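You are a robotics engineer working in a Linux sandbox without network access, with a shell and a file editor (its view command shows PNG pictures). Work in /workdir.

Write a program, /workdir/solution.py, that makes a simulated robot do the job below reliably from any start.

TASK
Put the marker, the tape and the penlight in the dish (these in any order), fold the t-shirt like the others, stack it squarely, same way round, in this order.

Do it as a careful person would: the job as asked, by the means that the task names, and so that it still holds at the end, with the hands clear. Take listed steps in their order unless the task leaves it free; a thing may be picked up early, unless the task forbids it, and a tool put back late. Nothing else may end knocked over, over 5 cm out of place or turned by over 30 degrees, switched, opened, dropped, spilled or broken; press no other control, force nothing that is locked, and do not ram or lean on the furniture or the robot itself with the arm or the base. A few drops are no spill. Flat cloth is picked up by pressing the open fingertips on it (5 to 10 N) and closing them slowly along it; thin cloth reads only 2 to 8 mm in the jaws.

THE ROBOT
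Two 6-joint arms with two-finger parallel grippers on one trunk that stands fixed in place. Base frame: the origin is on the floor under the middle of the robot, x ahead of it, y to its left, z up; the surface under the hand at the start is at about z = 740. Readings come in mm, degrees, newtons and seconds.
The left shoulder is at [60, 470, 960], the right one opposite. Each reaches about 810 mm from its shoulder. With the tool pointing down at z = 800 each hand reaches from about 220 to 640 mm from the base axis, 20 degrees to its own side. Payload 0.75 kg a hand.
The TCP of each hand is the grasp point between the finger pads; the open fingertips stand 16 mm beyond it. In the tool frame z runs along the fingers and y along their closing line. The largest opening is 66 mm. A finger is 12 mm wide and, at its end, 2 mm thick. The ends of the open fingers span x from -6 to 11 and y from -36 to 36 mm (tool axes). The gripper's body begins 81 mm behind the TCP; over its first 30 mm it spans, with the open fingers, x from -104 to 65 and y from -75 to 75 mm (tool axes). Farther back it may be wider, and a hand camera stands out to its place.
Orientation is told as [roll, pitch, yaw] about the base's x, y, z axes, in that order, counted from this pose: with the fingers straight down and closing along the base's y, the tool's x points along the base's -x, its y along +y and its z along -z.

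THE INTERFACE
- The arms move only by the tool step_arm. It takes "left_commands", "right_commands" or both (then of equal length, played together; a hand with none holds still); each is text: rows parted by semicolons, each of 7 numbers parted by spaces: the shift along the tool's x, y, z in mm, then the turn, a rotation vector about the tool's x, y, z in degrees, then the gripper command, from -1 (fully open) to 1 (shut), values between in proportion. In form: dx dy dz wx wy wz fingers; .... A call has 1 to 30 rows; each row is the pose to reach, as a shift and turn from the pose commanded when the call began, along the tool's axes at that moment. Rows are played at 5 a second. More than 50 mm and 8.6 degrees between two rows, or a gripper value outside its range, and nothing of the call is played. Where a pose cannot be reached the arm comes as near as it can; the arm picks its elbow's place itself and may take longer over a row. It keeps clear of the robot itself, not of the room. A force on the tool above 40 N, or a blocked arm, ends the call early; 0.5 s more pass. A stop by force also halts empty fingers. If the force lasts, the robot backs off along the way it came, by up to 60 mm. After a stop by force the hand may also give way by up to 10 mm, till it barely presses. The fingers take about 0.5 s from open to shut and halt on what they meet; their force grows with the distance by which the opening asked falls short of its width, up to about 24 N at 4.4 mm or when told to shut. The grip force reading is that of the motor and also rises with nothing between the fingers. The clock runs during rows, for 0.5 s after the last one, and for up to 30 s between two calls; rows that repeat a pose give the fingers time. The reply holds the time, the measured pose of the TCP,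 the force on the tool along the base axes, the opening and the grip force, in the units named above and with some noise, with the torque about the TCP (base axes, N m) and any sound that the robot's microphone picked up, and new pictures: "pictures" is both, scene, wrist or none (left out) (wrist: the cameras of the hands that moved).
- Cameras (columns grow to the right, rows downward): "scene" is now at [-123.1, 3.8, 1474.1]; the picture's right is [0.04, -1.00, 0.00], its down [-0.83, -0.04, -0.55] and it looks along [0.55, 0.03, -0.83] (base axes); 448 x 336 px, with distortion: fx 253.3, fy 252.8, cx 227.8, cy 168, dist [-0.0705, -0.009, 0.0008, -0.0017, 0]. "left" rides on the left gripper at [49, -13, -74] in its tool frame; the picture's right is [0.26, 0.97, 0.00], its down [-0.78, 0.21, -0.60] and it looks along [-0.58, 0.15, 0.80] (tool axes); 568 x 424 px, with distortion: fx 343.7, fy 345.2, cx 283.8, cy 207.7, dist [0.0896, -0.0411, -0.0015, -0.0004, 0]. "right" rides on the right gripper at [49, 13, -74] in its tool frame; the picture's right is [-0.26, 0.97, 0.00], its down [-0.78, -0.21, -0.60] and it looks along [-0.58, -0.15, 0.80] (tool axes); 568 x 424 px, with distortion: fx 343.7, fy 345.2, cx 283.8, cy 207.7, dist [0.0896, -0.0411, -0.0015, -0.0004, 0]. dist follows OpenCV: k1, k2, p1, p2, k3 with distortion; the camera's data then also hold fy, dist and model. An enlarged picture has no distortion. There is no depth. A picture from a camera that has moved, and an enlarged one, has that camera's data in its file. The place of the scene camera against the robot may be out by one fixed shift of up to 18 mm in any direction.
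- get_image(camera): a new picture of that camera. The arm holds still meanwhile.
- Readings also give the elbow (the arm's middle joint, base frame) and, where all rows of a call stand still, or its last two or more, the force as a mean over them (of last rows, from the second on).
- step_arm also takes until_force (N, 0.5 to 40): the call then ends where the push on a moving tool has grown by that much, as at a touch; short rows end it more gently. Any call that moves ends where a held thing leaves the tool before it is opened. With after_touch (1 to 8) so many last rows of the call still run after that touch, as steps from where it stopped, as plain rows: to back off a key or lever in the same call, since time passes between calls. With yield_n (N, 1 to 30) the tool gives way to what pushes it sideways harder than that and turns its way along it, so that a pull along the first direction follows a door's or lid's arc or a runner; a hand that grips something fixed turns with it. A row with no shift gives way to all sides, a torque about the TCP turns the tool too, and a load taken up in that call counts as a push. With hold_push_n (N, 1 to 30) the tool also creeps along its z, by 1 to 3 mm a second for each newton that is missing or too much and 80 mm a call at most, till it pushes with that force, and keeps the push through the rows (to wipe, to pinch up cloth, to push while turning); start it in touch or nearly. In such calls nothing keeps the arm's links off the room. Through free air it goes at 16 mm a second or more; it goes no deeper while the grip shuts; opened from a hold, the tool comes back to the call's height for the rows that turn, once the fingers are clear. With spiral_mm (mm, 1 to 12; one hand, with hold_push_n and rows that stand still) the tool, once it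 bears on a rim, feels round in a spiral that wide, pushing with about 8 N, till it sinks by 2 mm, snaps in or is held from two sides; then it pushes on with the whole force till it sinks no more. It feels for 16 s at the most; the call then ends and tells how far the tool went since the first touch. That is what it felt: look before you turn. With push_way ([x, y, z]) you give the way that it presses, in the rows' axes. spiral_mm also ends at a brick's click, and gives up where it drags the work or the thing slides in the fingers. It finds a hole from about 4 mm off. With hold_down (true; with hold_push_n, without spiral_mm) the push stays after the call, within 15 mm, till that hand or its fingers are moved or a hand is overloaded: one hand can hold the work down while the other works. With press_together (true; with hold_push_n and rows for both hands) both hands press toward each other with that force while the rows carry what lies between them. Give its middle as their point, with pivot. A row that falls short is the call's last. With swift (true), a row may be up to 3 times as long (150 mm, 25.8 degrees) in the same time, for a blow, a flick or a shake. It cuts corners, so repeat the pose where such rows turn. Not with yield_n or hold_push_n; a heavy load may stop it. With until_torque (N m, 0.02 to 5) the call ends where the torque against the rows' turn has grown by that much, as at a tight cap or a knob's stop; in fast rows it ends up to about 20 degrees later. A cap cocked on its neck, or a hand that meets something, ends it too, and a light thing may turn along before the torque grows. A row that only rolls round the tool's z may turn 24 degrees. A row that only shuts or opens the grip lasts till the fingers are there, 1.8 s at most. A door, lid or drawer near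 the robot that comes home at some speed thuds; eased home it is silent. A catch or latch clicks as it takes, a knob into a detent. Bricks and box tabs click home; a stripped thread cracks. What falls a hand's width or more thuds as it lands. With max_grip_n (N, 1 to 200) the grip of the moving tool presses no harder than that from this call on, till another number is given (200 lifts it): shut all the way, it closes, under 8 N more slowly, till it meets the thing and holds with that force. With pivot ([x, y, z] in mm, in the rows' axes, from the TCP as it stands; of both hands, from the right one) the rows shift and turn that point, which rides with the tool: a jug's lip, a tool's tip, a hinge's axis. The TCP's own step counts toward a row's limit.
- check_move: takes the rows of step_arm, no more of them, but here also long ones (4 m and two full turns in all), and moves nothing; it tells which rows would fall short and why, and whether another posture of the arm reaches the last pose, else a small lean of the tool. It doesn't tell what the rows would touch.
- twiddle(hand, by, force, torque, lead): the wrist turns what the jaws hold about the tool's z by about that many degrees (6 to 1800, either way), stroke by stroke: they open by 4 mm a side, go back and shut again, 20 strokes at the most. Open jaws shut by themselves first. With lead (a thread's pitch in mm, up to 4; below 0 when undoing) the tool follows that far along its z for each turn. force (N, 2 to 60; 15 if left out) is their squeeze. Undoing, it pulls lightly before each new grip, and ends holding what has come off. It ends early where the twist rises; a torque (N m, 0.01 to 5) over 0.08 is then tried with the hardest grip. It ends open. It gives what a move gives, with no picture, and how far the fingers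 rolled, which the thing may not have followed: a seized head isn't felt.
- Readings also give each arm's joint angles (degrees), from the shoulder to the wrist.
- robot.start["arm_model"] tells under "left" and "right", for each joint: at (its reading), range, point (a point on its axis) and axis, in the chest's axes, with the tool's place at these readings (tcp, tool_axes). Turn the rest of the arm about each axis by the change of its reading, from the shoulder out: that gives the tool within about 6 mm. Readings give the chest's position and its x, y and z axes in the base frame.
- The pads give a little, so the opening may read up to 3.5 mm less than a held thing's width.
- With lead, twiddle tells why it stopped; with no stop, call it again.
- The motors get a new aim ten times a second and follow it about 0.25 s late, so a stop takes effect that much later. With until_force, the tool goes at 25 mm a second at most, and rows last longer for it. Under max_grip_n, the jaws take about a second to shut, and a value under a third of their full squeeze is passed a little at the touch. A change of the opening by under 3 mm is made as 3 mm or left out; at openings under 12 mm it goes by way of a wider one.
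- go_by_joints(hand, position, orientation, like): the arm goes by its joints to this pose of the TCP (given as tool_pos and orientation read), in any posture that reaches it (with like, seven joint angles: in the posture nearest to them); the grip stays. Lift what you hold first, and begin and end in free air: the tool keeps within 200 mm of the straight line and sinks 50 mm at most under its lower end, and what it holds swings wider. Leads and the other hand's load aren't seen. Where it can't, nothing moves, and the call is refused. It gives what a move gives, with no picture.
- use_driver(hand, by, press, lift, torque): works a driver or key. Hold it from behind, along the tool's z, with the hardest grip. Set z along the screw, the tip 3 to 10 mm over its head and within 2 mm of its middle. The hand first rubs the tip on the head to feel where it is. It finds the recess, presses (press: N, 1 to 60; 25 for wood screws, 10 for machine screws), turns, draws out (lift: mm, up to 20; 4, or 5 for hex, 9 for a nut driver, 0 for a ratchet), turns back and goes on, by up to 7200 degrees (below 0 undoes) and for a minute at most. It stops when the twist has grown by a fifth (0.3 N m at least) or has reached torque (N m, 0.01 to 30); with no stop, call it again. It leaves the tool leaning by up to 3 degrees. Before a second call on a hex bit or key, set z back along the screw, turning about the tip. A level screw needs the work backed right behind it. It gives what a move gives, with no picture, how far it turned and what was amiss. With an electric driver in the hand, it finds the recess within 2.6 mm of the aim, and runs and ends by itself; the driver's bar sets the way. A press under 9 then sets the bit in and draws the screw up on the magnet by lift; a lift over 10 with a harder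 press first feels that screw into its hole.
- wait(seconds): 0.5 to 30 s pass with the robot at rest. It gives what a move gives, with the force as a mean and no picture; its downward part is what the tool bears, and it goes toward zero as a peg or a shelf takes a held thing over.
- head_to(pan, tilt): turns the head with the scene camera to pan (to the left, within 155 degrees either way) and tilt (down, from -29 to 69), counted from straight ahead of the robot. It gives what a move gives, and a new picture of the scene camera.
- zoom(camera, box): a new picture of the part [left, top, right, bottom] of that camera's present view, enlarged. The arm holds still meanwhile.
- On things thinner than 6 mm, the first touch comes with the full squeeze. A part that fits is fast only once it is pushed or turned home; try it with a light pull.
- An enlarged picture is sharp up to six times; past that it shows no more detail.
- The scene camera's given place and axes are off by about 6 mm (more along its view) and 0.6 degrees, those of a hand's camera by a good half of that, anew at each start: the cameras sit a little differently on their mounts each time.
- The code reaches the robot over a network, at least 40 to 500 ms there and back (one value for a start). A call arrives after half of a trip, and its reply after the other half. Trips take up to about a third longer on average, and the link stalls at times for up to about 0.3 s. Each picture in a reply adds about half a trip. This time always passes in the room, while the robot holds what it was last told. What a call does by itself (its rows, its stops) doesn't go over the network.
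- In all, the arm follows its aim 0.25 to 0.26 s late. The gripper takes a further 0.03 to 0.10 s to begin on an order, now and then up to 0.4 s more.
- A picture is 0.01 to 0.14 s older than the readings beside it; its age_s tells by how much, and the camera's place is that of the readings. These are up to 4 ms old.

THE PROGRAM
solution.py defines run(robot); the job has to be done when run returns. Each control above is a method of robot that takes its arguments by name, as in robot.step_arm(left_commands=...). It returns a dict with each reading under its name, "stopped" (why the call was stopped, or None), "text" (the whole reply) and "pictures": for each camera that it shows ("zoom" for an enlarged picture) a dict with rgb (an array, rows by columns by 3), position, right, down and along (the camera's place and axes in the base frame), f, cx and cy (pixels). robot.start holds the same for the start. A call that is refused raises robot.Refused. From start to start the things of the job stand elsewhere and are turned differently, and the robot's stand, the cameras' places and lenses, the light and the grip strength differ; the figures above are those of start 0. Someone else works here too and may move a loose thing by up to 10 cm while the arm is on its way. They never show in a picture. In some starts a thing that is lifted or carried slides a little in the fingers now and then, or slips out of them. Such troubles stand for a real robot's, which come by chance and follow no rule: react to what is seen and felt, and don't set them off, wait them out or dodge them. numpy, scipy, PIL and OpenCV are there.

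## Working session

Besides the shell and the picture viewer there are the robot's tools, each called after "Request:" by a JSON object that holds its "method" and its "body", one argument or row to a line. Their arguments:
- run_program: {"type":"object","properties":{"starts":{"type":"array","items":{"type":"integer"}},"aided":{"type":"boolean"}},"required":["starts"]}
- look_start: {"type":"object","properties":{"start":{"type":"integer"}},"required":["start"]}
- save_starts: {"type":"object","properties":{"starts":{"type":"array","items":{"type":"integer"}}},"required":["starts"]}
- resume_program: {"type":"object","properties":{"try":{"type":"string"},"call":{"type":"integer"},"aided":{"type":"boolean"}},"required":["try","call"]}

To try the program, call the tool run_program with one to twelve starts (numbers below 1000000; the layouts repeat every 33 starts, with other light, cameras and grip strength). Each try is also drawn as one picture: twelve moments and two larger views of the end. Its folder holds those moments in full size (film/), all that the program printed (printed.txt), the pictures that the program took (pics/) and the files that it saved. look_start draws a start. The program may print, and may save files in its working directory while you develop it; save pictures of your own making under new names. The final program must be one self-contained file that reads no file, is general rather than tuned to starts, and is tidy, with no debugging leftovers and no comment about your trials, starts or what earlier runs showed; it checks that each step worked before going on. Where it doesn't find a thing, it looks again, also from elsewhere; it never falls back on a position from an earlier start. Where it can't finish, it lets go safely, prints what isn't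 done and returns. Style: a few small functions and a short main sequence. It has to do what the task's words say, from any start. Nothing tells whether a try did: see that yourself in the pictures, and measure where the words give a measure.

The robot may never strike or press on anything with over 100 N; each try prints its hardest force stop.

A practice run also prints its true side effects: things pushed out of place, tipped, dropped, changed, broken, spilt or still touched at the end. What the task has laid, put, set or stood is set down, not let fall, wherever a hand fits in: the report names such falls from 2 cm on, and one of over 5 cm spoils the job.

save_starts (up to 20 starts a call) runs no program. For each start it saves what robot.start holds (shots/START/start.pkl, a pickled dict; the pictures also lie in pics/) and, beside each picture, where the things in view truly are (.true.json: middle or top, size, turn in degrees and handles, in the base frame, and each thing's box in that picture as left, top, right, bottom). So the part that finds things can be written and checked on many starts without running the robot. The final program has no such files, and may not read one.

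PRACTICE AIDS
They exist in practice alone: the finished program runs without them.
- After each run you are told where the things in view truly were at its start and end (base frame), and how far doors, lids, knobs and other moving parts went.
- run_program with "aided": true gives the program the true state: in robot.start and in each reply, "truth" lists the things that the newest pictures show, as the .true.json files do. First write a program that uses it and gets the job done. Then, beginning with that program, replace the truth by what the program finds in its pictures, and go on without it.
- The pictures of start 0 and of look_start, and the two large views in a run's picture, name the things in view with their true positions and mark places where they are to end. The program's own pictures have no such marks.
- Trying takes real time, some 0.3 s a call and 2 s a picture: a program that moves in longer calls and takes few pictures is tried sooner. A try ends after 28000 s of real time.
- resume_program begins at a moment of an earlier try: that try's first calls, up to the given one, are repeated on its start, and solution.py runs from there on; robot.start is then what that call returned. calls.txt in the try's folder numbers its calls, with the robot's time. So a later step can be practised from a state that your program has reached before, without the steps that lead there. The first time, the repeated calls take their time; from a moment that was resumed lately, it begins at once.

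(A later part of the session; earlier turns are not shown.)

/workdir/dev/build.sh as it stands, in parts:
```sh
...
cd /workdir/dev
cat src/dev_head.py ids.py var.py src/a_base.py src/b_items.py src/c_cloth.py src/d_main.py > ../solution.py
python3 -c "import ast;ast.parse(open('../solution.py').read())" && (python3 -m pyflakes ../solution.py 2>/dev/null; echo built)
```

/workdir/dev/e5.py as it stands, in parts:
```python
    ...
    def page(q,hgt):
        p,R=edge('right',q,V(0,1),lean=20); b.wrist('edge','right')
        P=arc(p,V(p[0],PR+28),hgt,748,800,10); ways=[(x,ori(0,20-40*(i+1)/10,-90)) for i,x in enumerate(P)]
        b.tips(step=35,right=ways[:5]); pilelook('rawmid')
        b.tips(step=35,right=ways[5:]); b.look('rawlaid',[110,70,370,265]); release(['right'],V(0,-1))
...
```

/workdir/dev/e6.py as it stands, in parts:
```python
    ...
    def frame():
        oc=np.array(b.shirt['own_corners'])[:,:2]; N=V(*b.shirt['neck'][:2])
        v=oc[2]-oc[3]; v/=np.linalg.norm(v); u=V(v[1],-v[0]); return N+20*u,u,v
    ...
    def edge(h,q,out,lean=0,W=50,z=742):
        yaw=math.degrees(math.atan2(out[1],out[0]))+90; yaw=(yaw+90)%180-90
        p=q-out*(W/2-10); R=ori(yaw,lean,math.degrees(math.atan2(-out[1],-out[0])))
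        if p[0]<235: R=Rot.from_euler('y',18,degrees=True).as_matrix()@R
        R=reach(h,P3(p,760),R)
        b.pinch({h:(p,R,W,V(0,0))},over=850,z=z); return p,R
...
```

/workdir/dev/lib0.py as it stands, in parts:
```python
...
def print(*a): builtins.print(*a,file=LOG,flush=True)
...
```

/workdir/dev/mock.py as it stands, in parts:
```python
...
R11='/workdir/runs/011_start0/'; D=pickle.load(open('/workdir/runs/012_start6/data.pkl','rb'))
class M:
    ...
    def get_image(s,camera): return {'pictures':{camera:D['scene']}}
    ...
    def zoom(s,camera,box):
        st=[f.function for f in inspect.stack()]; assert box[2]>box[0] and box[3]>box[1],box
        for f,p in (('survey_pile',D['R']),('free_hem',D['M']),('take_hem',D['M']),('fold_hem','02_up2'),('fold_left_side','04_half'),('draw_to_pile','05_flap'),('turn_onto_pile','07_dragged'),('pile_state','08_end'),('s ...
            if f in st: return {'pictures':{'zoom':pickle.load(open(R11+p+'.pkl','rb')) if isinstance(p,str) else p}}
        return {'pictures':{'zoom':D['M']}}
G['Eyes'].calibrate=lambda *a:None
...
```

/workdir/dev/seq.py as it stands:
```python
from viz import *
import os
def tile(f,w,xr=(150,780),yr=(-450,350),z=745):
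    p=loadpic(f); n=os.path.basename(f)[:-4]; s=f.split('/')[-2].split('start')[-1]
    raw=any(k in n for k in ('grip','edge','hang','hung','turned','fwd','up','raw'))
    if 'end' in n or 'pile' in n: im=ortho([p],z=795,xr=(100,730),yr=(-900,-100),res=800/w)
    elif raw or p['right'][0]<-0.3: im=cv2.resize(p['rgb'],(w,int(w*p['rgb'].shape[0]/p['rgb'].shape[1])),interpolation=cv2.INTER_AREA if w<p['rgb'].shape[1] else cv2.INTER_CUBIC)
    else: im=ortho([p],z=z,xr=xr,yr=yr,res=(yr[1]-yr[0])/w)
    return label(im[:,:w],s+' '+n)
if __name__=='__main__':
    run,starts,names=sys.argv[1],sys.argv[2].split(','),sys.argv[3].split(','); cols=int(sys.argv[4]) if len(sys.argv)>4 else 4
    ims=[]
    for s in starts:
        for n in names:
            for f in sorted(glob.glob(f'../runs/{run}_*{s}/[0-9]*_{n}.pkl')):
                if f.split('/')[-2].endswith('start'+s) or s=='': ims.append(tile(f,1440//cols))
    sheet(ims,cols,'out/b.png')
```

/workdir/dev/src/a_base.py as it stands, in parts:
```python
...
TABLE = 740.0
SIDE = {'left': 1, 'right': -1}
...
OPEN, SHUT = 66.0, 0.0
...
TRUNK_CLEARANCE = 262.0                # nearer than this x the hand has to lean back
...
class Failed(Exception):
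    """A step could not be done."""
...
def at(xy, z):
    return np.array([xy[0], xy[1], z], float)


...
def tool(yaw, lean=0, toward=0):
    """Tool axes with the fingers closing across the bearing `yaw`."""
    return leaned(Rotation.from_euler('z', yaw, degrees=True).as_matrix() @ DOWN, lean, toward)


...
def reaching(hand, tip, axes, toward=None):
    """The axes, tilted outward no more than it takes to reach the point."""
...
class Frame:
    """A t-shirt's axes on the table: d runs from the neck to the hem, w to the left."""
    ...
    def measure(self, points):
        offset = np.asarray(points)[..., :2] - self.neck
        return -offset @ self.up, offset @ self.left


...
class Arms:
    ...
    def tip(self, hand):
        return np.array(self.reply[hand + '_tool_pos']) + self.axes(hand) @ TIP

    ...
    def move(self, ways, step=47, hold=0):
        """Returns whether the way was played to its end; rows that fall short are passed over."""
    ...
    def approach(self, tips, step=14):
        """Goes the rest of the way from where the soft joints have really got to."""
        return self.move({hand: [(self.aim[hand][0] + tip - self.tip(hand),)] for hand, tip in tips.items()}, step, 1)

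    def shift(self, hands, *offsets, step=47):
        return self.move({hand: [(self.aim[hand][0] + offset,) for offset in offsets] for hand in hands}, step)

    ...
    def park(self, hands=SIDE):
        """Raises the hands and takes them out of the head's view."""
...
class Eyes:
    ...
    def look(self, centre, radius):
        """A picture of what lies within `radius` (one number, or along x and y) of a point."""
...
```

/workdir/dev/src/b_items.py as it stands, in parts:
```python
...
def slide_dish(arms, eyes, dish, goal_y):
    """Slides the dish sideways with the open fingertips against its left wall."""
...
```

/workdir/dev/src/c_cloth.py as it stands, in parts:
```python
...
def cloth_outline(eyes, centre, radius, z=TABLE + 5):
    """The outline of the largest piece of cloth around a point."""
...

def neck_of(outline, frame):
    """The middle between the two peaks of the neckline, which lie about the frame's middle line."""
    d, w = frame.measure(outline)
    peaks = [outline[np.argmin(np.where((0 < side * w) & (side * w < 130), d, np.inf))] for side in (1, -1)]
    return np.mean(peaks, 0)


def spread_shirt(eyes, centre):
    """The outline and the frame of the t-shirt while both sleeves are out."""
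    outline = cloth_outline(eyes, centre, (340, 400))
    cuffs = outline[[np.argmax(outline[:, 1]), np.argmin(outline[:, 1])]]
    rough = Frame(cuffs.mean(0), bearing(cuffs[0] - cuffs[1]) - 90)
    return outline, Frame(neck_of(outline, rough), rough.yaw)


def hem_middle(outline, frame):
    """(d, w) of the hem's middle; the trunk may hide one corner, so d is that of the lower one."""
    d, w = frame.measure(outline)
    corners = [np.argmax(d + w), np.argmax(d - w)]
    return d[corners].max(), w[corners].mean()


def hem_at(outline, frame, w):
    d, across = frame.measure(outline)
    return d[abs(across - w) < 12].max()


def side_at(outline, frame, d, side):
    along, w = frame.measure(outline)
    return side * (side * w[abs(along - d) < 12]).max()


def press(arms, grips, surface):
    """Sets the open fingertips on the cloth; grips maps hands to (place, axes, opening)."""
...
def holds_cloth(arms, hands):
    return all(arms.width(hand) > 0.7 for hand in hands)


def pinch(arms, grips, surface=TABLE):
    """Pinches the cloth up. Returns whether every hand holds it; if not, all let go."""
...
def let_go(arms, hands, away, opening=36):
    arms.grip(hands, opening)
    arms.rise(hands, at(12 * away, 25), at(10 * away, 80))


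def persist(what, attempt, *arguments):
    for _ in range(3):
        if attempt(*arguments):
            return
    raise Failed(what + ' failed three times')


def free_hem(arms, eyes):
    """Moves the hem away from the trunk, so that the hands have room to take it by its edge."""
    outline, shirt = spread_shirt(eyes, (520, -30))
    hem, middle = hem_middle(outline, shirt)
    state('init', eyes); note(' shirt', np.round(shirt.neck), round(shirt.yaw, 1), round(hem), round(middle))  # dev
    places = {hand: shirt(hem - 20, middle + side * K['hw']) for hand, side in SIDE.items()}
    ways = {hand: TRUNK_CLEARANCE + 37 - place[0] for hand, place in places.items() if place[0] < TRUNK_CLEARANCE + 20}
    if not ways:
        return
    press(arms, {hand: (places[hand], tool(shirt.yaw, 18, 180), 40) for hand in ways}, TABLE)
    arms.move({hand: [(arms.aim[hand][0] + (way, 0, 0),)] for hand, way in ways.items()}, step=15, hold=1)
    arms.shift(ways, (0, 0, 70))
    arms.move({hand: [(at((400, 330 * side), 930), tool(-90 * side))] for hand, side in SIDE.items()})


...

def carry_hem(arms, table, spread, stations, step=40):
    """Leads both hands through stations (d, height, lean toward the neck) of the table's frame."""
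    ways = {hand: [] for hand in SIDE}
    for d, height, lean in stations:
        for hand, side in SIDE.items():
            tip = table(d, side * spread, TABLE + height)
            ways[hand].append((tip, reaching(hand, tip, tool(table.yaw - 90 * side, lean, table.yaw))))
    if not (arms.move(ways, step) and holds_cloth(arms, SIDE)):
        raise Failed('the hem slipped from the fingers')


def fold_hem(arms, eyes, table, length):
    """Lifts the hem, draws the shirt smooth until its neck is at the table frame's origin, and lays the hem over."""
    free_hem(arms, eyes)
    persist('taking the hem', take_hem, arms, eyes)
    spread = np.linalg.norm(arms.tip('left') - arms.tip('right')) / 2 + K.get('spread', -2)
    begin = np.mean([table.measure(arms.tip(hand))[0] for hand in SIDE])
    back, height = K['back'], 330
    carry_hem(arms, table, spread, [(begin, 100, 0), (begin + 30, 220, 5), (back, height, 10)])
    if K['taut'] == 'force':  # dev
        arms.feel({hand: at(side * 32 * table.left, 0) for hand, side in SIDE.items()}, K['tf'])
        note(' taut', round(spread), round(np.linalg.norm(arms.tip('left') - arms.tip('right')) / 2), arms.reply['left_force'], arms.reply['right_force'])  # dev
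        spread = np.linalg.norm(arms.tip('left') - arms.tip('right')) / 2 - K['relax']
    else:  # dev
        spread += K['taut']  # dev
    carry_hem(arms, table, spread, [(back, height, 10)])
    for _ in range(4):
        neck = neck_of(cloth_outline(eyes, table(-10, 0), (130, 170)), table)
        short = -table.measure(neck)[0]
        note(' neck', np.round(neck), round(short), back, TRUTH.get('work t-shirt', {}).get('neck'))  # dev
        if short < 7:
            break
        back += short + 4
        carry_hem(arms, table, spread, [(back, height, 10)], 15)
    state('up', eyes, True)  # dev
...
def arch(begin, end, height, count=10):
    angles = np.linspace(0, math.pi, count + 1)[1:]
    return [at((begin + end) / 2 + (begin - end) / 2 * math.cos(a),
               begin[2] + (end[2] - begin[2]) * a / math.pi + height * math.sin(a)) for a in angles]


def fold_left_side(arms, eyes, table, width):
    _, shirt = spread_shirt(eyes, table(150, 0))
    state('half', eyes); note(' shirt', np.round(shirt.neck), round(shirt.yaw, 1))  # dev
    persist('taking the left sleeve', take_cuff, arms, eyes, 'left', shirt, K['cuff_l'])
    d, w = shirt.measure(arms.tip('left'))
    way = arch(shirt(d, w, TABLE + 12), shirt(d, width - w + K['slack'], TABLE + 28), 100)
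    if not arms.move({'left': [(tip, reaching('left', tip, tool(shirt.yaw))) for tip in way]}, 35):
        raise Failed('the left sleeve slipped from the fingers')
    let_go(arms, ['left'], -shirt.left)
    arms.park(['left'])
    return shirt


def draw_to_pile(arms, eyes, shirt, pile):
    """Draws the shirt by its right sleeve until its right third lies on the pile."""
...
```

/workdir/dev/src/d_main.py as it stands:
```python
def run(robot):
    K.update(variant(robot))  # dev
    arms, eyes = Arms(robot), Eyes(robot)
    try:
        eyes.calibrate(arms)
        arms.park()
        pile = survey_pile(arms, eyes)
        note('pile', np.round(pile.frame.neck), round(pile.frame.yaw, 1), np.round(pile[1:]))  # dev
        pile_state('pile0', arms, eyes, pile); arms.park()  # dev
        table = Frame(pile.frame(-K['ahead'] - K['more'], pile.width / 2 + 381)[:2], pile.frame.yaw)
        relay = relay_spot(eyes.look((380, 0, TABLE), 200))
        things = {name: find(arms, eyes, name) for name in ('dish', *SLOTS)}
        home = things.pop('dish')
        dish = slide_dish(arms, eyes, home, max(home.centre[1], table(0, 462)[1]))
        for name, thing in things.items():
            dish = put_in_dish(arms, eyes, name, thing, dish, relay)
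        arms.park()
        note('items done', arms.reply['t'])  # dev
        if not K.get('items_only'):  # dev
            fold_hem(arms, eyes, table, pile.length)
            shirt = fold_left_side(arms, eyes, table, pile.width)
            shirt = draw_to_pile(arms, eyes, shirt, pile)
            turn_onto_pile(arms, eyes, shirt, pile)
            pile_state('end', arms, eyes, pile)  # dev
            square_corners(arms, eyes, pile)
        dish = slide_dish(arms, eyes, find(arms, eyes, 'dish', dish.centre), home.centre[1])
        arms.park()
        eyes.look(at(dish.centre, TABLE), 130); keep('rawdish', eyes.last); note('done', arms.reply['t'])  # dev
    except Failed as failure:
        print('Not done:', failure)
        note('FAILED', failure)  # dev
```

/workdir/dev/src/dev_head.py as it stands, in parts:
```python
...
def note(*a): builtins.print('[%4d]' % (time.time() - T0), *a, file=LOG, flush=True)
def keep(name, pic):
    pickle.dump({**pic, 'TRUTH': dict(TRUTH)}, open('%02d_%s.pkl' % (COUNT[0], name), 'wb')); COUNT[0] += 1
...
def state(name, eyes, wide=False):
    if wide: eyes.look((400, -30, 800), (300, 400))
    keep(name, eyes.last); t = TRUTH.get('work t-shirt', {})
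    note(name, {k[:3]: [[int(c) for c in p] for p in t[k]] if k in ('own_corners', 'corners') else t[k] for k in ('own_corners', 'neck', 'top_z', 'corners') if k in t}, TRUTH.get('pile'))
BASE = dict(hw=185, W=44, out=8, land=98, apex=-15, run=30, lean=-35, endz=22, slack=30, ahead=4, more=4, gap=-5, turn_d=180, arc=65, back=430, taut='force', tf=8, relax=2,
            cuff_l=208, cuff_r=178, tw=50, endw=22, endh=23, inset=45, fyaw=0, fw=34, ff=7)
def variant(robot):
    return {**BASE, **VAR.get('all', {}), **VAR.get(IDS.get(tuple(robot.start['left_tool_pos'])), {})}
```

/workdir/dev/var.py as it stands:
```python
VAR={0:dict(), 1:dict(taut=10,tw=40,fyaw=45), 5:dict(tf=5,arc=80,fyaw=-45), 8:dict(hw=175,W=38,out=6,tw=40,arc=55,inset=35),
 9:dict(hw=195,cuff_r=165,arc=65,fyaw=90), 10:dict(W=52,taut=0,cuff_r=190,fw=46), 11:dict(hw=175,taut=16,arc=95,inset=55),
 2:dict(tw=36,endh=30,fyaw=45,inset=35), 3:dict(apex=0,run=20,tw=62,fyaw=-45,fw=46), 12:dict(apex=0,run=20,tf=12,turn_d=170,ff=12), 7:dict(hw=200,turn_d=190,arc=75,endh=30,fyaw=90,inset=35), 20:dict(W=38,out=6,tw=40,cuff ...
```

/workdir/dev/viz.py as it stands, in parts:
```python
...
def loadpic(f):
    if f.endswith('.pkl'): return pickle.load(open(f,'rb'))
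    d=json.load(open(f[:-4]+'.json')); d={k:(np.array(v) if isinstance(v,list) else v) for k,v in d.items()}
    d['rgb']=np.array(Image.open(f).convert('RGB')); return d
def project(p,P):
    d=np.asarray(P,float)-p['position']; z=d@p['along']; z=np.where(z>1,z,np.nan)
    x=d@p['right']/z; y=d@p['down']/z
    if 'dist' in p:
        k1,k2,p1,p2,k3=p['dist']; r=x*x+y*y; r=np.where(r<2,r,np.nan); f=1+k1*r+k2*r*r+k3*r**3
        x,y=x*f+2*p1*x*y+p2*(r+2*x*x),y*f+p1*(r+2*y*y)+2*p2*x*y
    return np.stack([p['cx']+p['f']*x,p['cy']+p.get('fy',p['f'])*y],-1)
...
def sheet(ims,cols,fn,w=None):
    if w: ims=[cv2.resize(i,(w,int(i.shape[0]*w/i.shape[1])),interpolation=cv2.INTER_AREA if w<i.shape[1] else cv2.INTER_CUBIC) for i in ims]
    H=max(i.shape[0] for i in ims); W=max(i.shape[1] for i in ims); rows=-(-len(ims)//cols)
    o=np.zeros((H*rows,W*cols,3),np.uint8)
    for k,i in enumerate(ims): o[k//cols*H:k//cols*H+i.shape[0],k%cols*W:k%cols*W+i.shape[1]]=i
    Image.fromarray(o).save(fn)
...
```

View /workdir/dev/out/b.png

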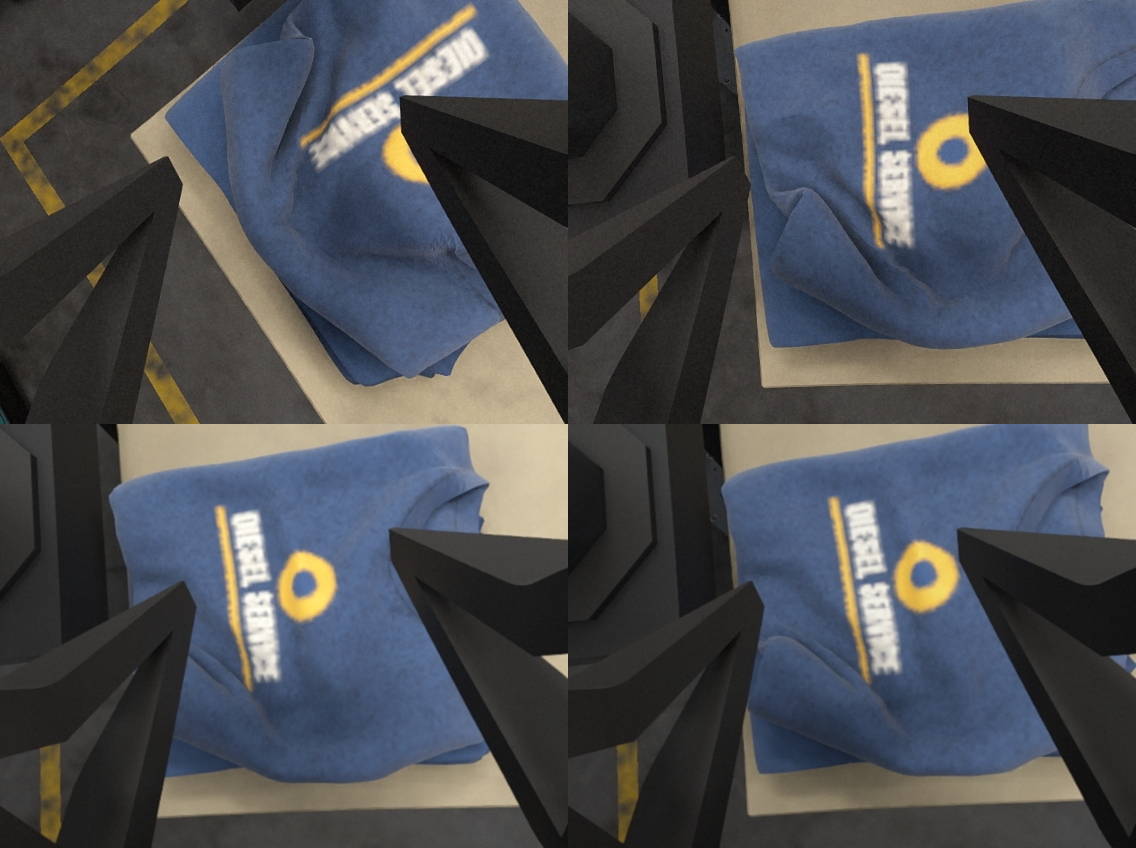

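```bash
cd /workdir/dev; cat > p3.py <<'E'
from viz import *
from scipy import ndimage
def top_view(p,cx,cy,z=790,res=1.):
    x,y=np.meshgrid(np.arange(cx+260,cx-260,-res),np.arange(cy+220,cy-220,-res),indexing='ij')
    px=np.nan_to_num(project(p,np.dstack([x,y,x*0+z])),nan=-9).astype(np.float32)
    return cv2.remap(p['rgb'].astype(np.float32),px,None,cv2.INTER_CUBIC),x,y
def tex(rgb):
    g=np.log(np.clip(rgb,0,255).sum(2)+10); h=cv2.GaussianBlur(g,(0,0),1)-cv2.GaussianBlur(g,(0,0),4)
    return h/np.sqrt(cv2.GaussianBlur(h*h,(0,0),4)+1e-5)
if __name__=='__main__':
    run=sys.argv[1]; ims=[]
    for s in sys.argv[2].split(','):
        a,b=[loadpic(glob.glob(f'../runs/{run}_start{s}/*_{n}.pkl')[0]) for n in sys.argv[3].split(',')]
        T=loadpic(glob.glob(f'../runs/{run}_start{s}/*_end.pkl')[0])['TRUTH']; c=T['pile'][0]
        A,x,y=top_view(a,c[0],c[1]); B,_,_=top_view(b,c[0],c[1]); ta,tb=tex(A),tex(B)
        u8=lambda t:np.clip(128+45*t,0,255).astype(np.uint8)
        dis=cv2.DISOpticalFlow_create(2); dis.setFinestScale(0); dis.setPatchSize(12); dis.setPatchStride(3)
        fl=dis.calc(u8(ta),u8(tb),None); base=b['position']-a['position']; e=-base[[1,0]]/np.linalg.norm(base[:2])
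        disp=fl@e; h=-disp*(a['position'][2]-790)/np.linalg.norm(base[:2]); blue=(A[...,0]<.8*A[...,2])&(B[...,0]<.8*B[...,2]); h-=np.median(h[blue])
        print(s,np.round(base),np.round(np.median((fl@[-e[1],e[0]])[blue]),1))
        ims+=[np.clip(A*1.3,0,255).astype(np.uint8),cv2.cvtColor(u8(ta),8),cv2.applyColorMap(np.clip(150+h*3,0,255).astype(np.uint8),cv2.COLORMAP_TURBO)[...,::-1]*((A.max(2)>55)&(B.max(2)>55))[...,None].astype(np.uint8)]
    sheet(ims,6,'out/b.png',240)
E
python3 p3.py 015 8,9,11,2,7,20 wend10,wend11
```

```text
8 [-50.  -3.   1.] -4.1
9 [-48.  29.   9.] -1.3
11 [-50.  -4.   1.] 1.2
2 [-7.  7. -6.] 1.3
7 [-51.  -2.   3.] -0.5
20 [-40.  38.  12.] 6.2
```

View /workdir/dev/out/b.png

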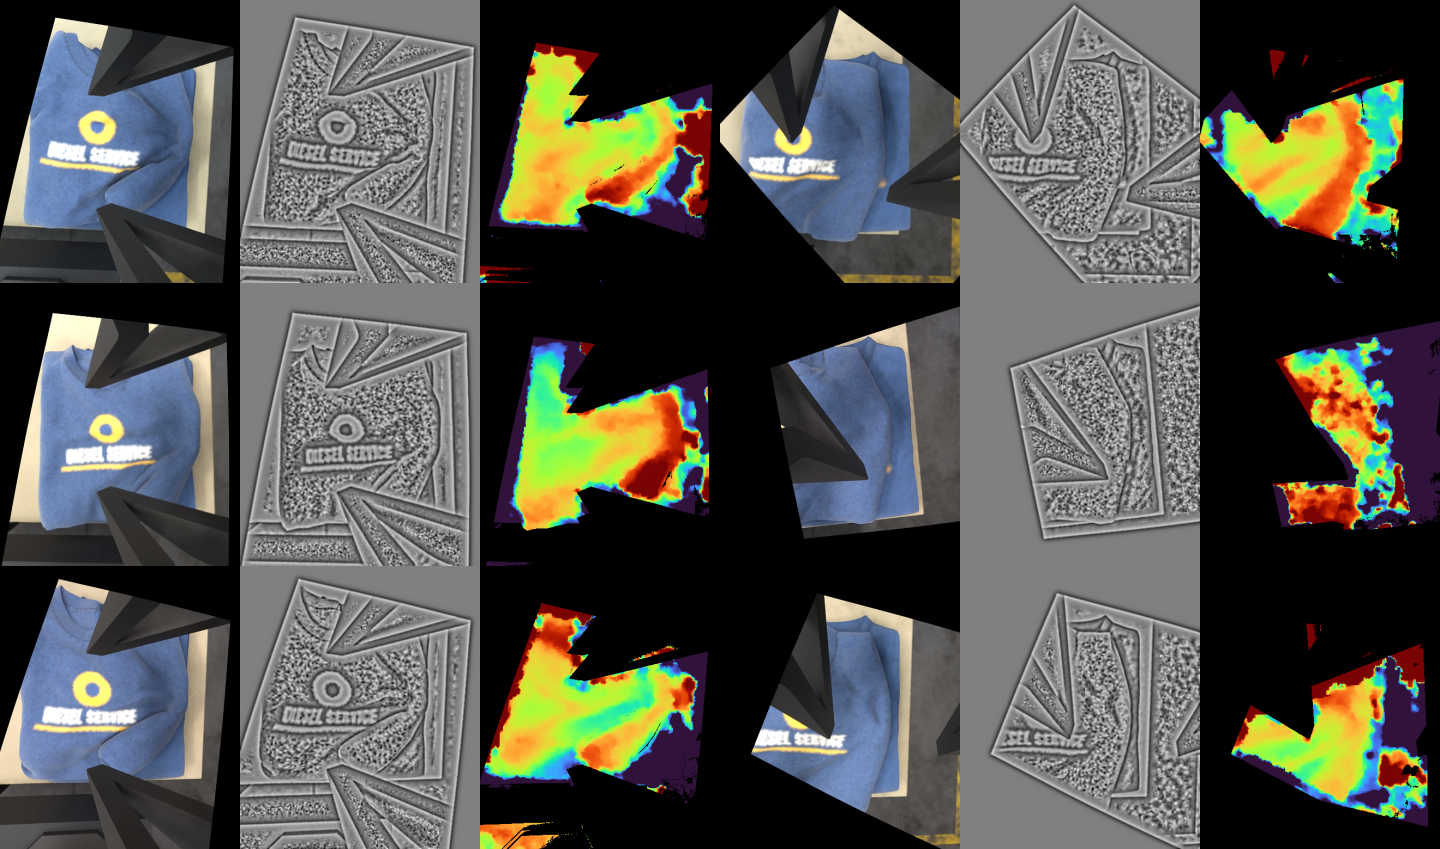

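```bash
cd /workdir/dev; cp -r src src_015; python3 - <<'E'
import re
s=open('src/c_cloth.py').read()
def between(a,b):
    i=s.index(a); j=s.index(b,i) if b else len(s); return s[i:j]
s=s.replace(between('def neck_of','def spread_shirt'),'''def neck_of(outline, frame):
    """The middle between the two peaks of the neckline, which lie about the frame's middle line."""
    d, w = frame.measure(outline)
    first = np.argmin(np.where(abs(w) < 150, d, np.inf))
    second = np.argmin(np.where(abs(abs(w - w[first]) - 140) < 28, d, np.inf))
    return outline[[first, second]].mean(0)


''')
s=s.replace(between('def free_hem','def carry_hem'),'''def free_hem(arms, outline, shirt):
    """Moves the hem away from the trunk, so that the hands have room to take it by its edge."""
    hem, middle = hem_middle(outline, shirt)
    note(' shirt', np.round(shirt.neck), round(shirt.yaw, 1), round(hem), round(middle))  # dev
    places = {hand: shirt(hem - 20, middle + side * K['hw']) for hand, side in SIDE.items()}
    ways = {hand: TRUNK_CLEARANCE + 37 - place[0] for hand, place in places.items() if place[0] < TRUNK_CLEARANCE + 20}
    if ways:
        press(arms, {hand: (places[hand], tool(shirt.yaw, 18, 180), 40) for hand in ways}, TABLE)
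        arms.move({hand: [(arms.aim[hand][0] + (way, 0, 0),)] for hand, way in ways.items()}, step=15, hold=1)
        arms.shift(ways, (0, 0, 70))


def take_hem(arms, eyes, shirt):
    """Takes the hem by its edge with both hands, one finger of each beside it and one on it."""
    arms.move({hand: [(at((400, 360 * side), 960), tool(-90 * side))] for hand, side in SIDE.items()})
    outline = cloth_outline(eyes, (480, -30), (300, 400))
    state('freed', eyes)  # dev
    _, middle = hem_middle(outline, shirt)
    grips = {}
    for hand, side in SIDE.items():
        across = middle + side * K['hw']
        place = shirt(hem_at(outline, shirt, across) - K['W'] / 2 + K['out'], across)
        grips[hand] = place, tool(-90 * side), K['W']
    note(' hem', round(middle), {h: np.round(g[0]) for h, g in grips.items()}, joints(arms))  # dev
    return pinch(arms, grips)


''')
s=s.replace('''    free_hem(arms, eyes)
    persist('taking the hem', take_hem, arms, eyes)
''','''    outline, shirt = spread_shirt(eyes, (520, -30))
    state('init', eyes)  # dev
    free_hem(arms, outline, shirt)
    persist('taking the hem', take_hem, arms, eyes, shirt)
''')
s=s.replace(between("    if K['taut'] == 'force'","    carry_hem(arms, table, spread, [(back, height, 10)])\n    for _"),"    spread += K['taut']\n")
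s=s.replace("    back, height = K['back'], 330\n","    back, height = K['back'], 330\n")
s=s[:s.index('def fold_left_side')]+'''def fold_side(arms, eyes, hand, shirt, width, height):
    """Folds a side in, so that its fold comes to lie half the width from the shirt's middle."""
    side = SIDE[hand]
    persist('taking the %s sleeve' % hand, take_cuff, arms, eyes, hand, shirt, K['cuff_l'])
    d, w = shirt.measure(arms.tip(hand))
    way = arch(shirt(d, w, TABLE + 12), shirt(d, side * (width + K['slack']) - w, TABLE + height), 100)
    if not arms.move({hand: [(tip, reaching(hand, tip, tool(shirt.yaw))) for tip in way]}, 35):
        raise Failed('the %s sleeve slipped from the fingers' % hand)
    let_go(arms, [hand], -side * shirt.left)
    arms.park([hand])


def left_fold(eyes, shirt, pile):
    """The frame of the shirt as it lies now, and how far its left fold is from the pile."""
    outline = cloth_outline(eyes, shirt(170, 60), (250, 260))
    fold = np.array([shirt(d, side_at(outline, shirt, d, 1)) for d in range(80, 340, 20)])
    d, w = pile.frame.measure(fold)
    turned = -math.degrees(math.atan(np.polyfit(d, w, 1)[0]))
    now = Frame(neck_of(outline, shirt), pile.frame.yaw + turned)
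    note(' fold', round(w.mean() - pile.width / 2), 'turned', round(turned, 1), 'neck', np.round(pile.frame.measure(now.neck)), TRUTH.get('work t-shirt', {}).get('neck'))  # dev
    return now, w.mean() - pile.width / 2


def draw_to_pile(arms, eyes, shirt, pile):
    """Draws the shirt by its right sleeve until its right third lies on the pile."""
    shirt, distance = left_fold(eyes, shirt, pile)
    state('flap', eyes)  # dev
    persist('taking the right sleeve', take_cuff, arms, eyes, 'right', shirt, K['cuff_r'])
    goal = pile.width + K['gap']
    way = (goal - distance) * pile.frame.left + (pile.frame.measure(shirt.neck)[0] + K['ahead']) * pile.frame.up
    length, start = np.linalg.norm(way), arms.tip('right')[:2]
    along = way / length
    note(' way', np.round(way))  # dev
    lift, sag = K['lift'], K['sag']
    stations = [(0, 0.5 * lift), (25, lift), (length - sag - 35, lift), (length - 35 - 0.4 * sag, 0.55 * lift), (length - 35, 18)]
    for part in (stations[:3], stations[3:]):
        arms.move({'right': [(at(start + gone * along, pile.top + height),) for gone, height in part]}, 25)
        if part[0] == stations[0]: eyes.look(pile.frame(180, 150, 790), (250, 300)); state('rawlift', eyes)  # dev
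    for _ in range(3):
        now, distance = left_fold(eyes, Frame(shirt.neck + arms.tip('right')[:2] - start, shirt.yaw), pile)
        if distance - goal < 5 or not holds_cloth(arms, ['right']):
            break
        arms.shift(['right'], at((distance - goal) * along, 0), step=15)
    let_go(arms, ['right'], -shirt.left)
    return now


def take_fold(arms, eyes, shirt, side):
    """Takes a side of the folded shirt by its edge, one finger beside it and one on it."""
    outline = cloth_outline(eyes, shirt(170, 40 * side), (240, 200))
    place = shirt(K['turn_d'], side_at(outline, shirt, K['turn_d'], side) - side * (K['tw'] / 2 - 10))
    return pinch(arms, {'right': (place, reaching('right', place, tool(shirt.yaw, 20 * (side > 0), shirt.yaw - 90)), K['tw'])})


def draw_packet(arms, eyes, shirt, pile):
    """Draws the folded shirt by its right edge until that lies on the pile's edge."""
    shirt, distance = left_fold(eyes, shirt, pile)
    state('flap', eyes)  # dev
    persist('taking the right fold', take_fold, arms, eyes, shirt, -1)
    goal = pile.width + K['gap']
    way = (goal - distance) * pile.frame.left + (pile.frame.measure(shirt.neck)[0] + K['ahead']) * pile.frame.up
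    length, start = np.linalg.norm(way), arms.tip('right')[:2]
    along = way / length
    note(' way', np.round(way))  # dev
    stations = [(20, 0), (length - 140, 0), (length - 70, K['lift']), (length - 30, K['lift'])]
    arms.move({'right': [(at(start + gone * along, pile.top + height),) for gone, height in stations]}, 25)
    for _ in range(3):
        now, distance = left_fold(eyes, Frame(shirt.neck + arms.tip('right')[:2] - start, shirt.yaw), pile)
        if distance - goal < 5 or not holds_cloth(arms, ['right']):
            break
        arms.shift(['right'], at((distance - goal) * along, 0), step=15)
    arms.move({'right': [(at(arms.aim['right'][0], pile.top + 22),)]})
    let_go(arms, ['right'], -shirt.left)
    return now


def turn_onto_pile(arms, eyes, shirt, pile):
    """Turns the shirt over its right fold onto the pile, like a page."""
    persist('taking the folded side', take_fold, arms, eyes, shirt, 1)
    begin = arms.tip('right')
    end = pile.frame(K['turn_d'] - K['ahead'], K['endw'] - pile.width / 2, pile.top + K['endh'])
    way = arch(at(begin, TABLE + 20), end, K['arc'])
    leans = np.linspace(20, -20, len(way) + 1)[1:]
    if not arms.move({'right': [(tip, tool(shirt.yaw, lean, shirt.yaw - 90)) for tip, lean in zip(way, leans)]}, K.get('turn_step', 35)):
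        raise Failed('the folded side slipped from the fingers')
    arms.approach({'right': end})
    let_go(arms, ['right'], -shirt.left, 50)


def pile_state(name, arms, eyes, pile):  # dev
    arms.move({'right': [(at(arms.aim['right'][0], 920),)]})  # dev
    for k, w in enumerate((-25, 100) if name == 'end' else (-25,)):  # dev
        for j, d in enumerate((155, 205)):  # dev
            arms.move({'right': [(pile.frame(d - 30, w, 1080), tool(pile.frame.yaw - 75), SHUT), (pile.frame(d, w, 1080),)]}, hold=1)  # dev
            keep('w%s%d%d' % (name, k, j), arms.robot.get_image(camera='right')['pictures']['right'])  # dev
    note(' joints', joints(arms))  # dev
    arms.move({'right': [(at((330, -780), 1040), tool(0))]})  # dev
    eyes.look(pile.frame(180, 0 if name != 'dragged' else 140, 790), (230, 200 if name != 'dragged' else 340)); state(name, eyes)  # dev
'''
open('src/c_cloth.py','w').write(s)
m=open('src/d_main.py').read()
m=m.replace("        pile_state('pile0', arms, eyes, pile); arms.park()  # dev\n","")
i=m.index("            shirt = fold_left_side"); j=m.index("        dish = slide_dish(arms, eyes, find")
m=m[:i]+'''            _, shirt = spread_shirt(eyes, table(150, 0))
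            state('half', eyes); note(' shirt', np.round(shirt.neck), round(shirt.yaw, 1))  # dev
            if K['flow'] == 'C':
                fold_side(arms, eyes, 'right', shirt, pile.width, 28)
                fold_side(arms, eyes, 'left', shirt, pile.width, 38)
                shirt = draw_packet(arms, eyes, shirt, pile)
            else:
                fold_side(arms, eyes, 'left', shirt, pile.width, 28)
                shirt = draw_to_pile(arms, eyes, shirt, pile)
            pile_state('dragged', arms, eyes, pile)  # dev
            turn_onto_pile(arms, eyes, shirt, pile)
            pile_state('end', arms, eyes, pile)  # dev
'''+m[j:]
m=m.replace("note('items done', arms.reply['t'])","note('items done', arms.reply['t'], joints(arms))")
open('src/d_main.py','w').write(m)
h=open('src/dev_head.py').read()
h=h.replace("taut='force', tf=8, relax=2,","taut=19, flow='A', lift=90, sag=30,").replace("gap=-5","gap=8").replace("hw=185","hw=195")
h=h.replace("def variant","def joints(arms): return [[int(a) for a in arms.reply[h + '_joint angles']] for h in SIDE]\ndef variant")
open('src/dev_head.py','w').write(h)
open('var.py','w').write('''VAR={0:dict(lift=90,sag=30), 1:dict(lift=145,sag=60,arc=90), 5:dict(lift=90,sag=30,cuff_r=215,more=32,taut=23), 8:dict(lift=145,sag=60,cuff_r=215,more=32,hw=205),
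 2:dict(lift=60,sag=15,cuff_r=240,more=52,arc=90), 7:dict(lift=200,sag=95,hw=205,taut=23),
 9:dict(flow='C',lift=25,gap=-15), 10:dict(flow='C',lift=45,gap=-35,arc=90,taut=15), 11:dict(flow='C',lift=25,gap=15,arc=90,hw=205),
 3:dict(flow='C',lift=45,gap=-20,arc=140), 12:dict(flow='C',lift=25,gap=0,arc=200,taut=23), 20:dict(flow='C',lift=60,gap=-50,arc=65,hw=205,taut=15)}
''')
k=open('mock.py').read()
k=k.replace("('fold_left_side','04_half'),('draw_to_pile','05_flap')","('fold_side','04_half'),('draw_to_pile','05_flap'),('draw_packet','05_flap')").replace("        return {'pictures':{'zoom':D['M']}}","        return {'pictures':{'zoom':pickle.load(open(R11+'04_half.pkl','rb')) if 'spread_shirt' in st else D['M']}}")
open('mock.py','w').write(k)
E
grep -h " set \|STOP" ../runs/015_start{7,5,9,11}/log.txt | grep -v "joint 5\|as much as was asked" | cut -c1-220; ./build.sh; python3 mock.py 0 9; tail -5 /tmp/mock/log.txt | cut -c1-200
```

```text
[ 220]  set [419.   0.] 197 [2.4 2.1 5.2] 53.8
[ 474]  set [340. 452.] 5 [0.2 0.1 2.6] 53.3
[ 525] STOP 144.4 stopped in row 4 (left hand): the force on the tool passed its limit at 40 N (the readings are from after the stop); the commanded pose is now the measured one 4 [] {'left': (array([263., 483., 743.]), 
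[ 525]  set [268. 482.] 4 [ 3.  -0.8 10.2] 29.0
[ 583]  set [419.   0.] 107 [2.4 3.2 5.3] 15.8
[ 732]  set [297. 411.] 4 [2.4 1.7 1.8] 16.4
[2918] STOP 374.1 None 25 ['right hand out of reach, approached as far as the arm can: row 7 (row 7: joint 6 at its end (1 is at the shoulder); short by 4.0 mm and 4.0 degrees)'] {'right': (array([ 302., -639.,  881.]), 
[2944] STOP 375.3 None 18 ['right hand out of reach, approached as far as the arm can: row 1 (row 1: joint 6 at its end (1 is at the shoulder); short by 10.0 mm and 7.0 degrees)'] {'right': (array([ 314., -637.,  881.]),
[2968] STOP 376.4 None 19 ['right hand out of reach, approached as far as the arm can: row 1 (row 1: joint 6 at its end (1 is at the shoulder); short by 8.0 mm and 6.0 degrees)'] {'right': (array([ 307., -634.,  881.]), 
[2990] STOP 377.5 None 18 ['right hand out of reach, approached as far as the arm can: row 1 (row 1: joint 6 at its end (1 is at the shoulder); short by 7.0 mm and 6.0 degrees)'] {'right': (array([ 316., -634.,  881.]), 
[3013] STOP 378.6 None 19 ['right hand out of reach, approached as far as the arm can: row 1 (row 1: joint 6 at its end (1 is at the shoulder); short by 7.0 mm and 6.0 degrees)'] {'right': (array([ 309., -633.,  881.]), 
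[3038] STOP 379.8 None 18 ['right hand out of reach, approached as far as the arm can: row 1 (row 1: joint 6 at its end (1 is at the shoulder); short by 7.0 mm and 6.0 degrees)'] {'right': (array([ 317., -634.,  881.]), 
[3067] STOP 380.9 None 19 ['right hand out of reach, approached as far as the arm can: row 1 (row 1: joint 6 at its end (1 is at the shoulder); short by 6.0 mm and 5.0 degrees)'] {'right': (array([ 311., -633.,  881.]), 
[3091] STOP 382.1 None 18 ['right hand out of reach, approached as far as the arm can: row 1 (row 1: joint 6 at its end (1 is at the shoulder); short by 6.0 mm and 5.0 degrees)'] {'right': (array([ 318., -634.,  881.]), 
[3418] STOP 413.5 None 4 ["right hand out of reach, approached as far as the arm can: row 1 (row 1: the arm would meet the robot's body; short by 9.0 mm and 0.0 degrees)"] {'right': (array([ 193., -605.,  822.]), array([
[3431] STOP 414.7 None 4 ["right hand out of reach, approached as far as the arm can: row 1 (row 1: the arm would meet the robot's body; short by 12.0 mm and 0.0 degrees)"] {'right': (array([ 193., -605.,  825.]), array(
[3441] STOP 415.8 None 4 ["right hand out of reach, approached as far as the arm can: row 1 (row 1: the arm would meet the robot's body; short by 12.0 mm and 0.0 degrees)"] {'right': (array([ 193., -605.,  825.]), array(
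[3449] STOP 416.9 None 4 ["right hand out of reach, approached as far as the arm can: row 1 (row 1: the arm would meet the robot's body; short by 13.0 mm and 0.0 degrees)"] {'right': (array([ 193., -605.,  825.]), array(
[3458] STOP 418.0 None 4 ["right hand out of reach, approached as far as the arm can: row 1 (row 1: the arm would meet the robot's body; short by 12.0 mm and 0.0 degrees)"] {'right': (array([ 193., -605.,  825.]), array(
[3467] STOP 419.2 None 4 ["right hand out of reach, approached as far as the arm can: row 1 (row 1: the arm would meet the robot's body; short by 13.0 mm and 0.0 degrees)"] {'right': (array([ 193., -605.,  825.]), array(
[3480] STOP 420.3 None 4 ["right hand out of reach, approached as far as the arm can: row 1 (row 1: the arm would meet the robot's body; short by 12.0 mm and 0.0 degrees)"] {'right': (array([ 193., -605.,  825.]), array(
[3493] STOP 421.4 None 4 ["right hand out of reach, approached as far as the arm can: row 1 (row 1: the arm would meet the robot's body; short by 13.0 mm and 0.0 degrees)"] {'right': (array([ 193., -605.,  825.]), array(
[3504] STOP 422.5 None 8 ["right hand out of reach, approached as far as the arm can: row 1 (row 1: the arm would meet the robot's body; short by 5.0 mm and 0.0 degrees)"] {'right': (array([ 193., -605.,  820.]), array([
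[3600] STOP 433.2 None 25 ['right hand out of reach, approached as far as the arm can: row 7 (row 7: joint 6 at its end (1 is at the shoulder); short by 5.0 mm and 7.0 degrees)'] {'right': (array([ 305., -656.,  914.]), 
[3609] STOP 434.4 None 18 ['right hand out of reach, approached as far as the arm can: row 1 (row 1: joint 6 at its end (1 is at the shoulder); short by 6.0 mm and 7.0 degrees)'] {'right': (array([ 312., -657.,  912.]), 
[3619] STOP 435.5 None 19 ['right hand out of reach, approached as far as the arm can: row 1 (row 1: joint 6 at its end (1 is at the shoulder); short by 7.0 mm and 7.0 degrees)'] {'right': (array([ 305., -654.,  913.]), 
[3628] STOP 436.7 None 18 ['right hand out of reach, approached as far as the arm can: row 1 (row 1: joint 6 at its end (1 is at the shoulder); short by 7.0 mm and 7.0 degrees)'] {'right': (array([ 312., -656.,  912.]), 
[3637] STOP 437.8 None 19 ['right hand out of reach, approached as far as the arm can: row 1 (row 1: joint 6 at its end (1 is at the shoulder); short by 5.0 mm and 6.0 degrees)'] {'right': (array([ 307., -653.,  913.]), 
[3646] STOP 439.0 None 18 ['right hand out of reach, approached as far as the arm can: row 1 (row 1: joint 6 at its end (1 is at the shoulder); short by 6.0 mm and 6.0 degrees)'] {'right': (array([ 313., -655.,  912.]), 
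[3654] STOP 440.1 None 17 ['right hand out of reach, approached as far as the arm can: row 1 (row 1: joint 6 at its end (1 is at the shoulder); short by 6.0 mm and 6.0 degrees)'] {'right': (array([ 320., -657.,  910.]), 
[3661] STOP 441.2 None 19 ['right hand out of reach, approached as far as the arm can: row 1 (row 1: joint 6 at its end (1 is at the shoulder); short by 6.0 mm and 6.0 degrees)'] {'right': (array([ 311., -651.,  913.]), 
[ 172]  set [413.  -4.] 197 [ 2.2 -1.4  0.7] 54.0
[ 303]  set [358. 398.] 10 [ 3.5 -1.5  3.9] 53.3
[ 341]  set [284. 421.] 10 [ 2.8 -0.3  1.6] 29.0
[ 387]  set [413.  -4.] 107 [2.2 1.9 3.7] 16.6
[ 480]  set [319. 350.] 9 [ 1.3 -0.6  5. ] 16.6
[ 247]  set [415.  -2.] 197 [2.5 0.7 5.4] 53.4
[ 404]  set [364. 390.] -5 [ 3.2 -0.3  7.3] 53.4
[ 458]  set [298. 432.] -5 [ 2.  -1.3  0.9] 29.7
[ 527]  set [415.  -2.] 107 [0.2 2.1 5.2] 16.8
[ 715]  set [314. 358.] -6 [ 0.5 -0.4  0.6] 16.5
[2943] STOP 377.3 None 24 ['right hand out of reach, approached as far as the arm can: row 6 (row 6: joint 6 at its end (1 is at the shoulder); short by 9.0 mm and 10.0 degrees)'] {'right': (array([ 314., -695.,  878.]),
[2944] STOP 378.4 None 20 ['right hand out of reach, approached as far as the arm can: row 1 (row 1: joint 6 at its end (1 is at the shoulder); short by 5.0 mm and 5.0 degrees)'] {'right': (array([ 309., -693.,  877.]), 
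[2945] STOP 379.5 None 19 ['right hand out of reach, approached as far as the arm can: row 1 (row 1: joint 6 at its end (1 is at the shoulder); short by 5.0 mm and 5.0 degrees)'] {'right': (array([ 317., -693.,  877.]), 
[2947] STOP 380.6 None 18 ['right hand out of reach, approached as far as the arm can: row 1 (row 1: joint 6 at its end (1 is at the shoulder); short by 6.0 mm and 5.0 degrees)'] {'right': (array([ 324., -693.,  878.]), 
[2950] STOP 381.7 None 19 ['right hand out of reach, approached as far as the arm can: row 1 (row 1: joint 6 at its end (1 is at the shoulder); short by 7.0 mm and 7.0 degrees)'] {'right': (array([ 317., -691.,  877.]), 
[2951] STOP 382.8 None 18 ['right hand out of reach, approached as far as the arm can: row 1 (row 1: joint 6 at its end (1 is at the shoulder); short by 7.0 mm and 7.0 degrees)'] {'right': (array([ 326., -691.,  878.]), 
[2953] STOP 383.9 None 19 ['right hand out of reach, approached as far as the arm can: row 1 (row 1: joint 6 at its end (1 is at the shoulder); short by 6.0 mm and 7.0 degrees)'] {'right': (array([ 319., -689.,  877.]), 
[2955] STOP 384.9 None 18 ['right hand out of reach, approached as far as the arm can: row 1 (row 1: joint 6 at its end (1 is at the shoulder); short by 6.0 mm and 7.0 degrees)'] {'right': (array([ 327., -690.,  878.]), 
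[ 394]  set [413.  -2.] 197 [-4.   2.9 -3.9] 54.7
[ 626]  set [370. 384.] -13 [ 0.7 -1.1  0.7] 55.3
[ 663] STOP 127.6 stopped in row 2 (left hand): the held thing left the tool; the commanded pose is now the measured one 2 [] {'left': (array([518., 441., 793.]), array([ -7.,  -9., -11.]))}
[ 694] STOP 139.7 stopped in row 2 (left hand): the held thing left the tool; the commanded pose is now the measured one 2 [] {'left': (array([511., 433., 792.]), array([-4.,  1., -9.]))}
[ 744]  set [310. 435.] -13 [ 0.9 -0.3  1. ] 29.4
[ 843]  set [413.  -2.] 107 [-2.2  3.  -3.4] 16.6
[1011] STOP 199.3 stopped in row 5 (left hand): the held thing left the tool; the commanded pose is now the measured one 12 [] {'left': (array([314., 359., 786.]), array([  58., -223.,    3.]))}
[1093]  set [314. 359.] -15 [1.3 0.5 1.5] 15.6
[1184] STOP 243.2 None 8 ["right hand out of reach, approached as far as the arm can: row 7 (row 7: the arm would meet the robot's body; short by 9.0 mm and 0.0 degrees)"] {'left': (array([276., 125., 810.]), array([1., 
built
0 75 126.30000000000008
9 86 142.80000000000007
[   0]  press {'right': ([-0.0, 0.0, -0.0], 0.1)}
[   0]  pinch {'right': 3} t 124.6000000000001
[   0]  joints [[60, 18, 0, 63, 0, 99, 60], [60, 11, 0, 70, 0, 98, 59]]
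[   0] end {'cor': [[526, -438, 793], [191, -448, 797], [193, -677, 777], [507, -723, 799]]} None
[   0] done 142.80000000000007
```

```bash
cd /workdir/dev; python3 seq.py 015 5,7,9,11,2,20,8,12 rawdish 4; python3 -c "
from viz import *
import glob
for f in sorted(glob.glob('../runs/01[45]_start*/*_rawdish.pkl')):
    T=loadpic(f)['TRUTH']; d=T['dish']; a=np.radians((d['yaw']+90)%180-90); R=np.array([[np.cos(a),np.sin(a)],[-np.sin(a),np.cos(a)]])
    print(f[8:20],d['size'],round(np.degrees(a)),[(n[:3],np.round(R@(np.array(T[n]['centre'][:2])-d['centre'][:2])).astype(int).tolist(),int(T[n]['centre'][2]),int((T[n].get('yaw',0)-np.degrees(a)+90)%180-90)) for n in ('tape','penlight','marker') if n in T])
"
```

```text
Traceback (most recent call last):
  File "<string>", line 5, in <module>
    T=loadpic(f)['TRUTH']; d=T['dish']; a=np.radians((d['yaw']+90)%180-90); R=np.array([[np.cos(a),np.sin(a)],[-np.sin(a),np.cos(a)]])
      ~~~~~~~~~~^^^^^^^^^
KeyError: 'TRUTH'
```

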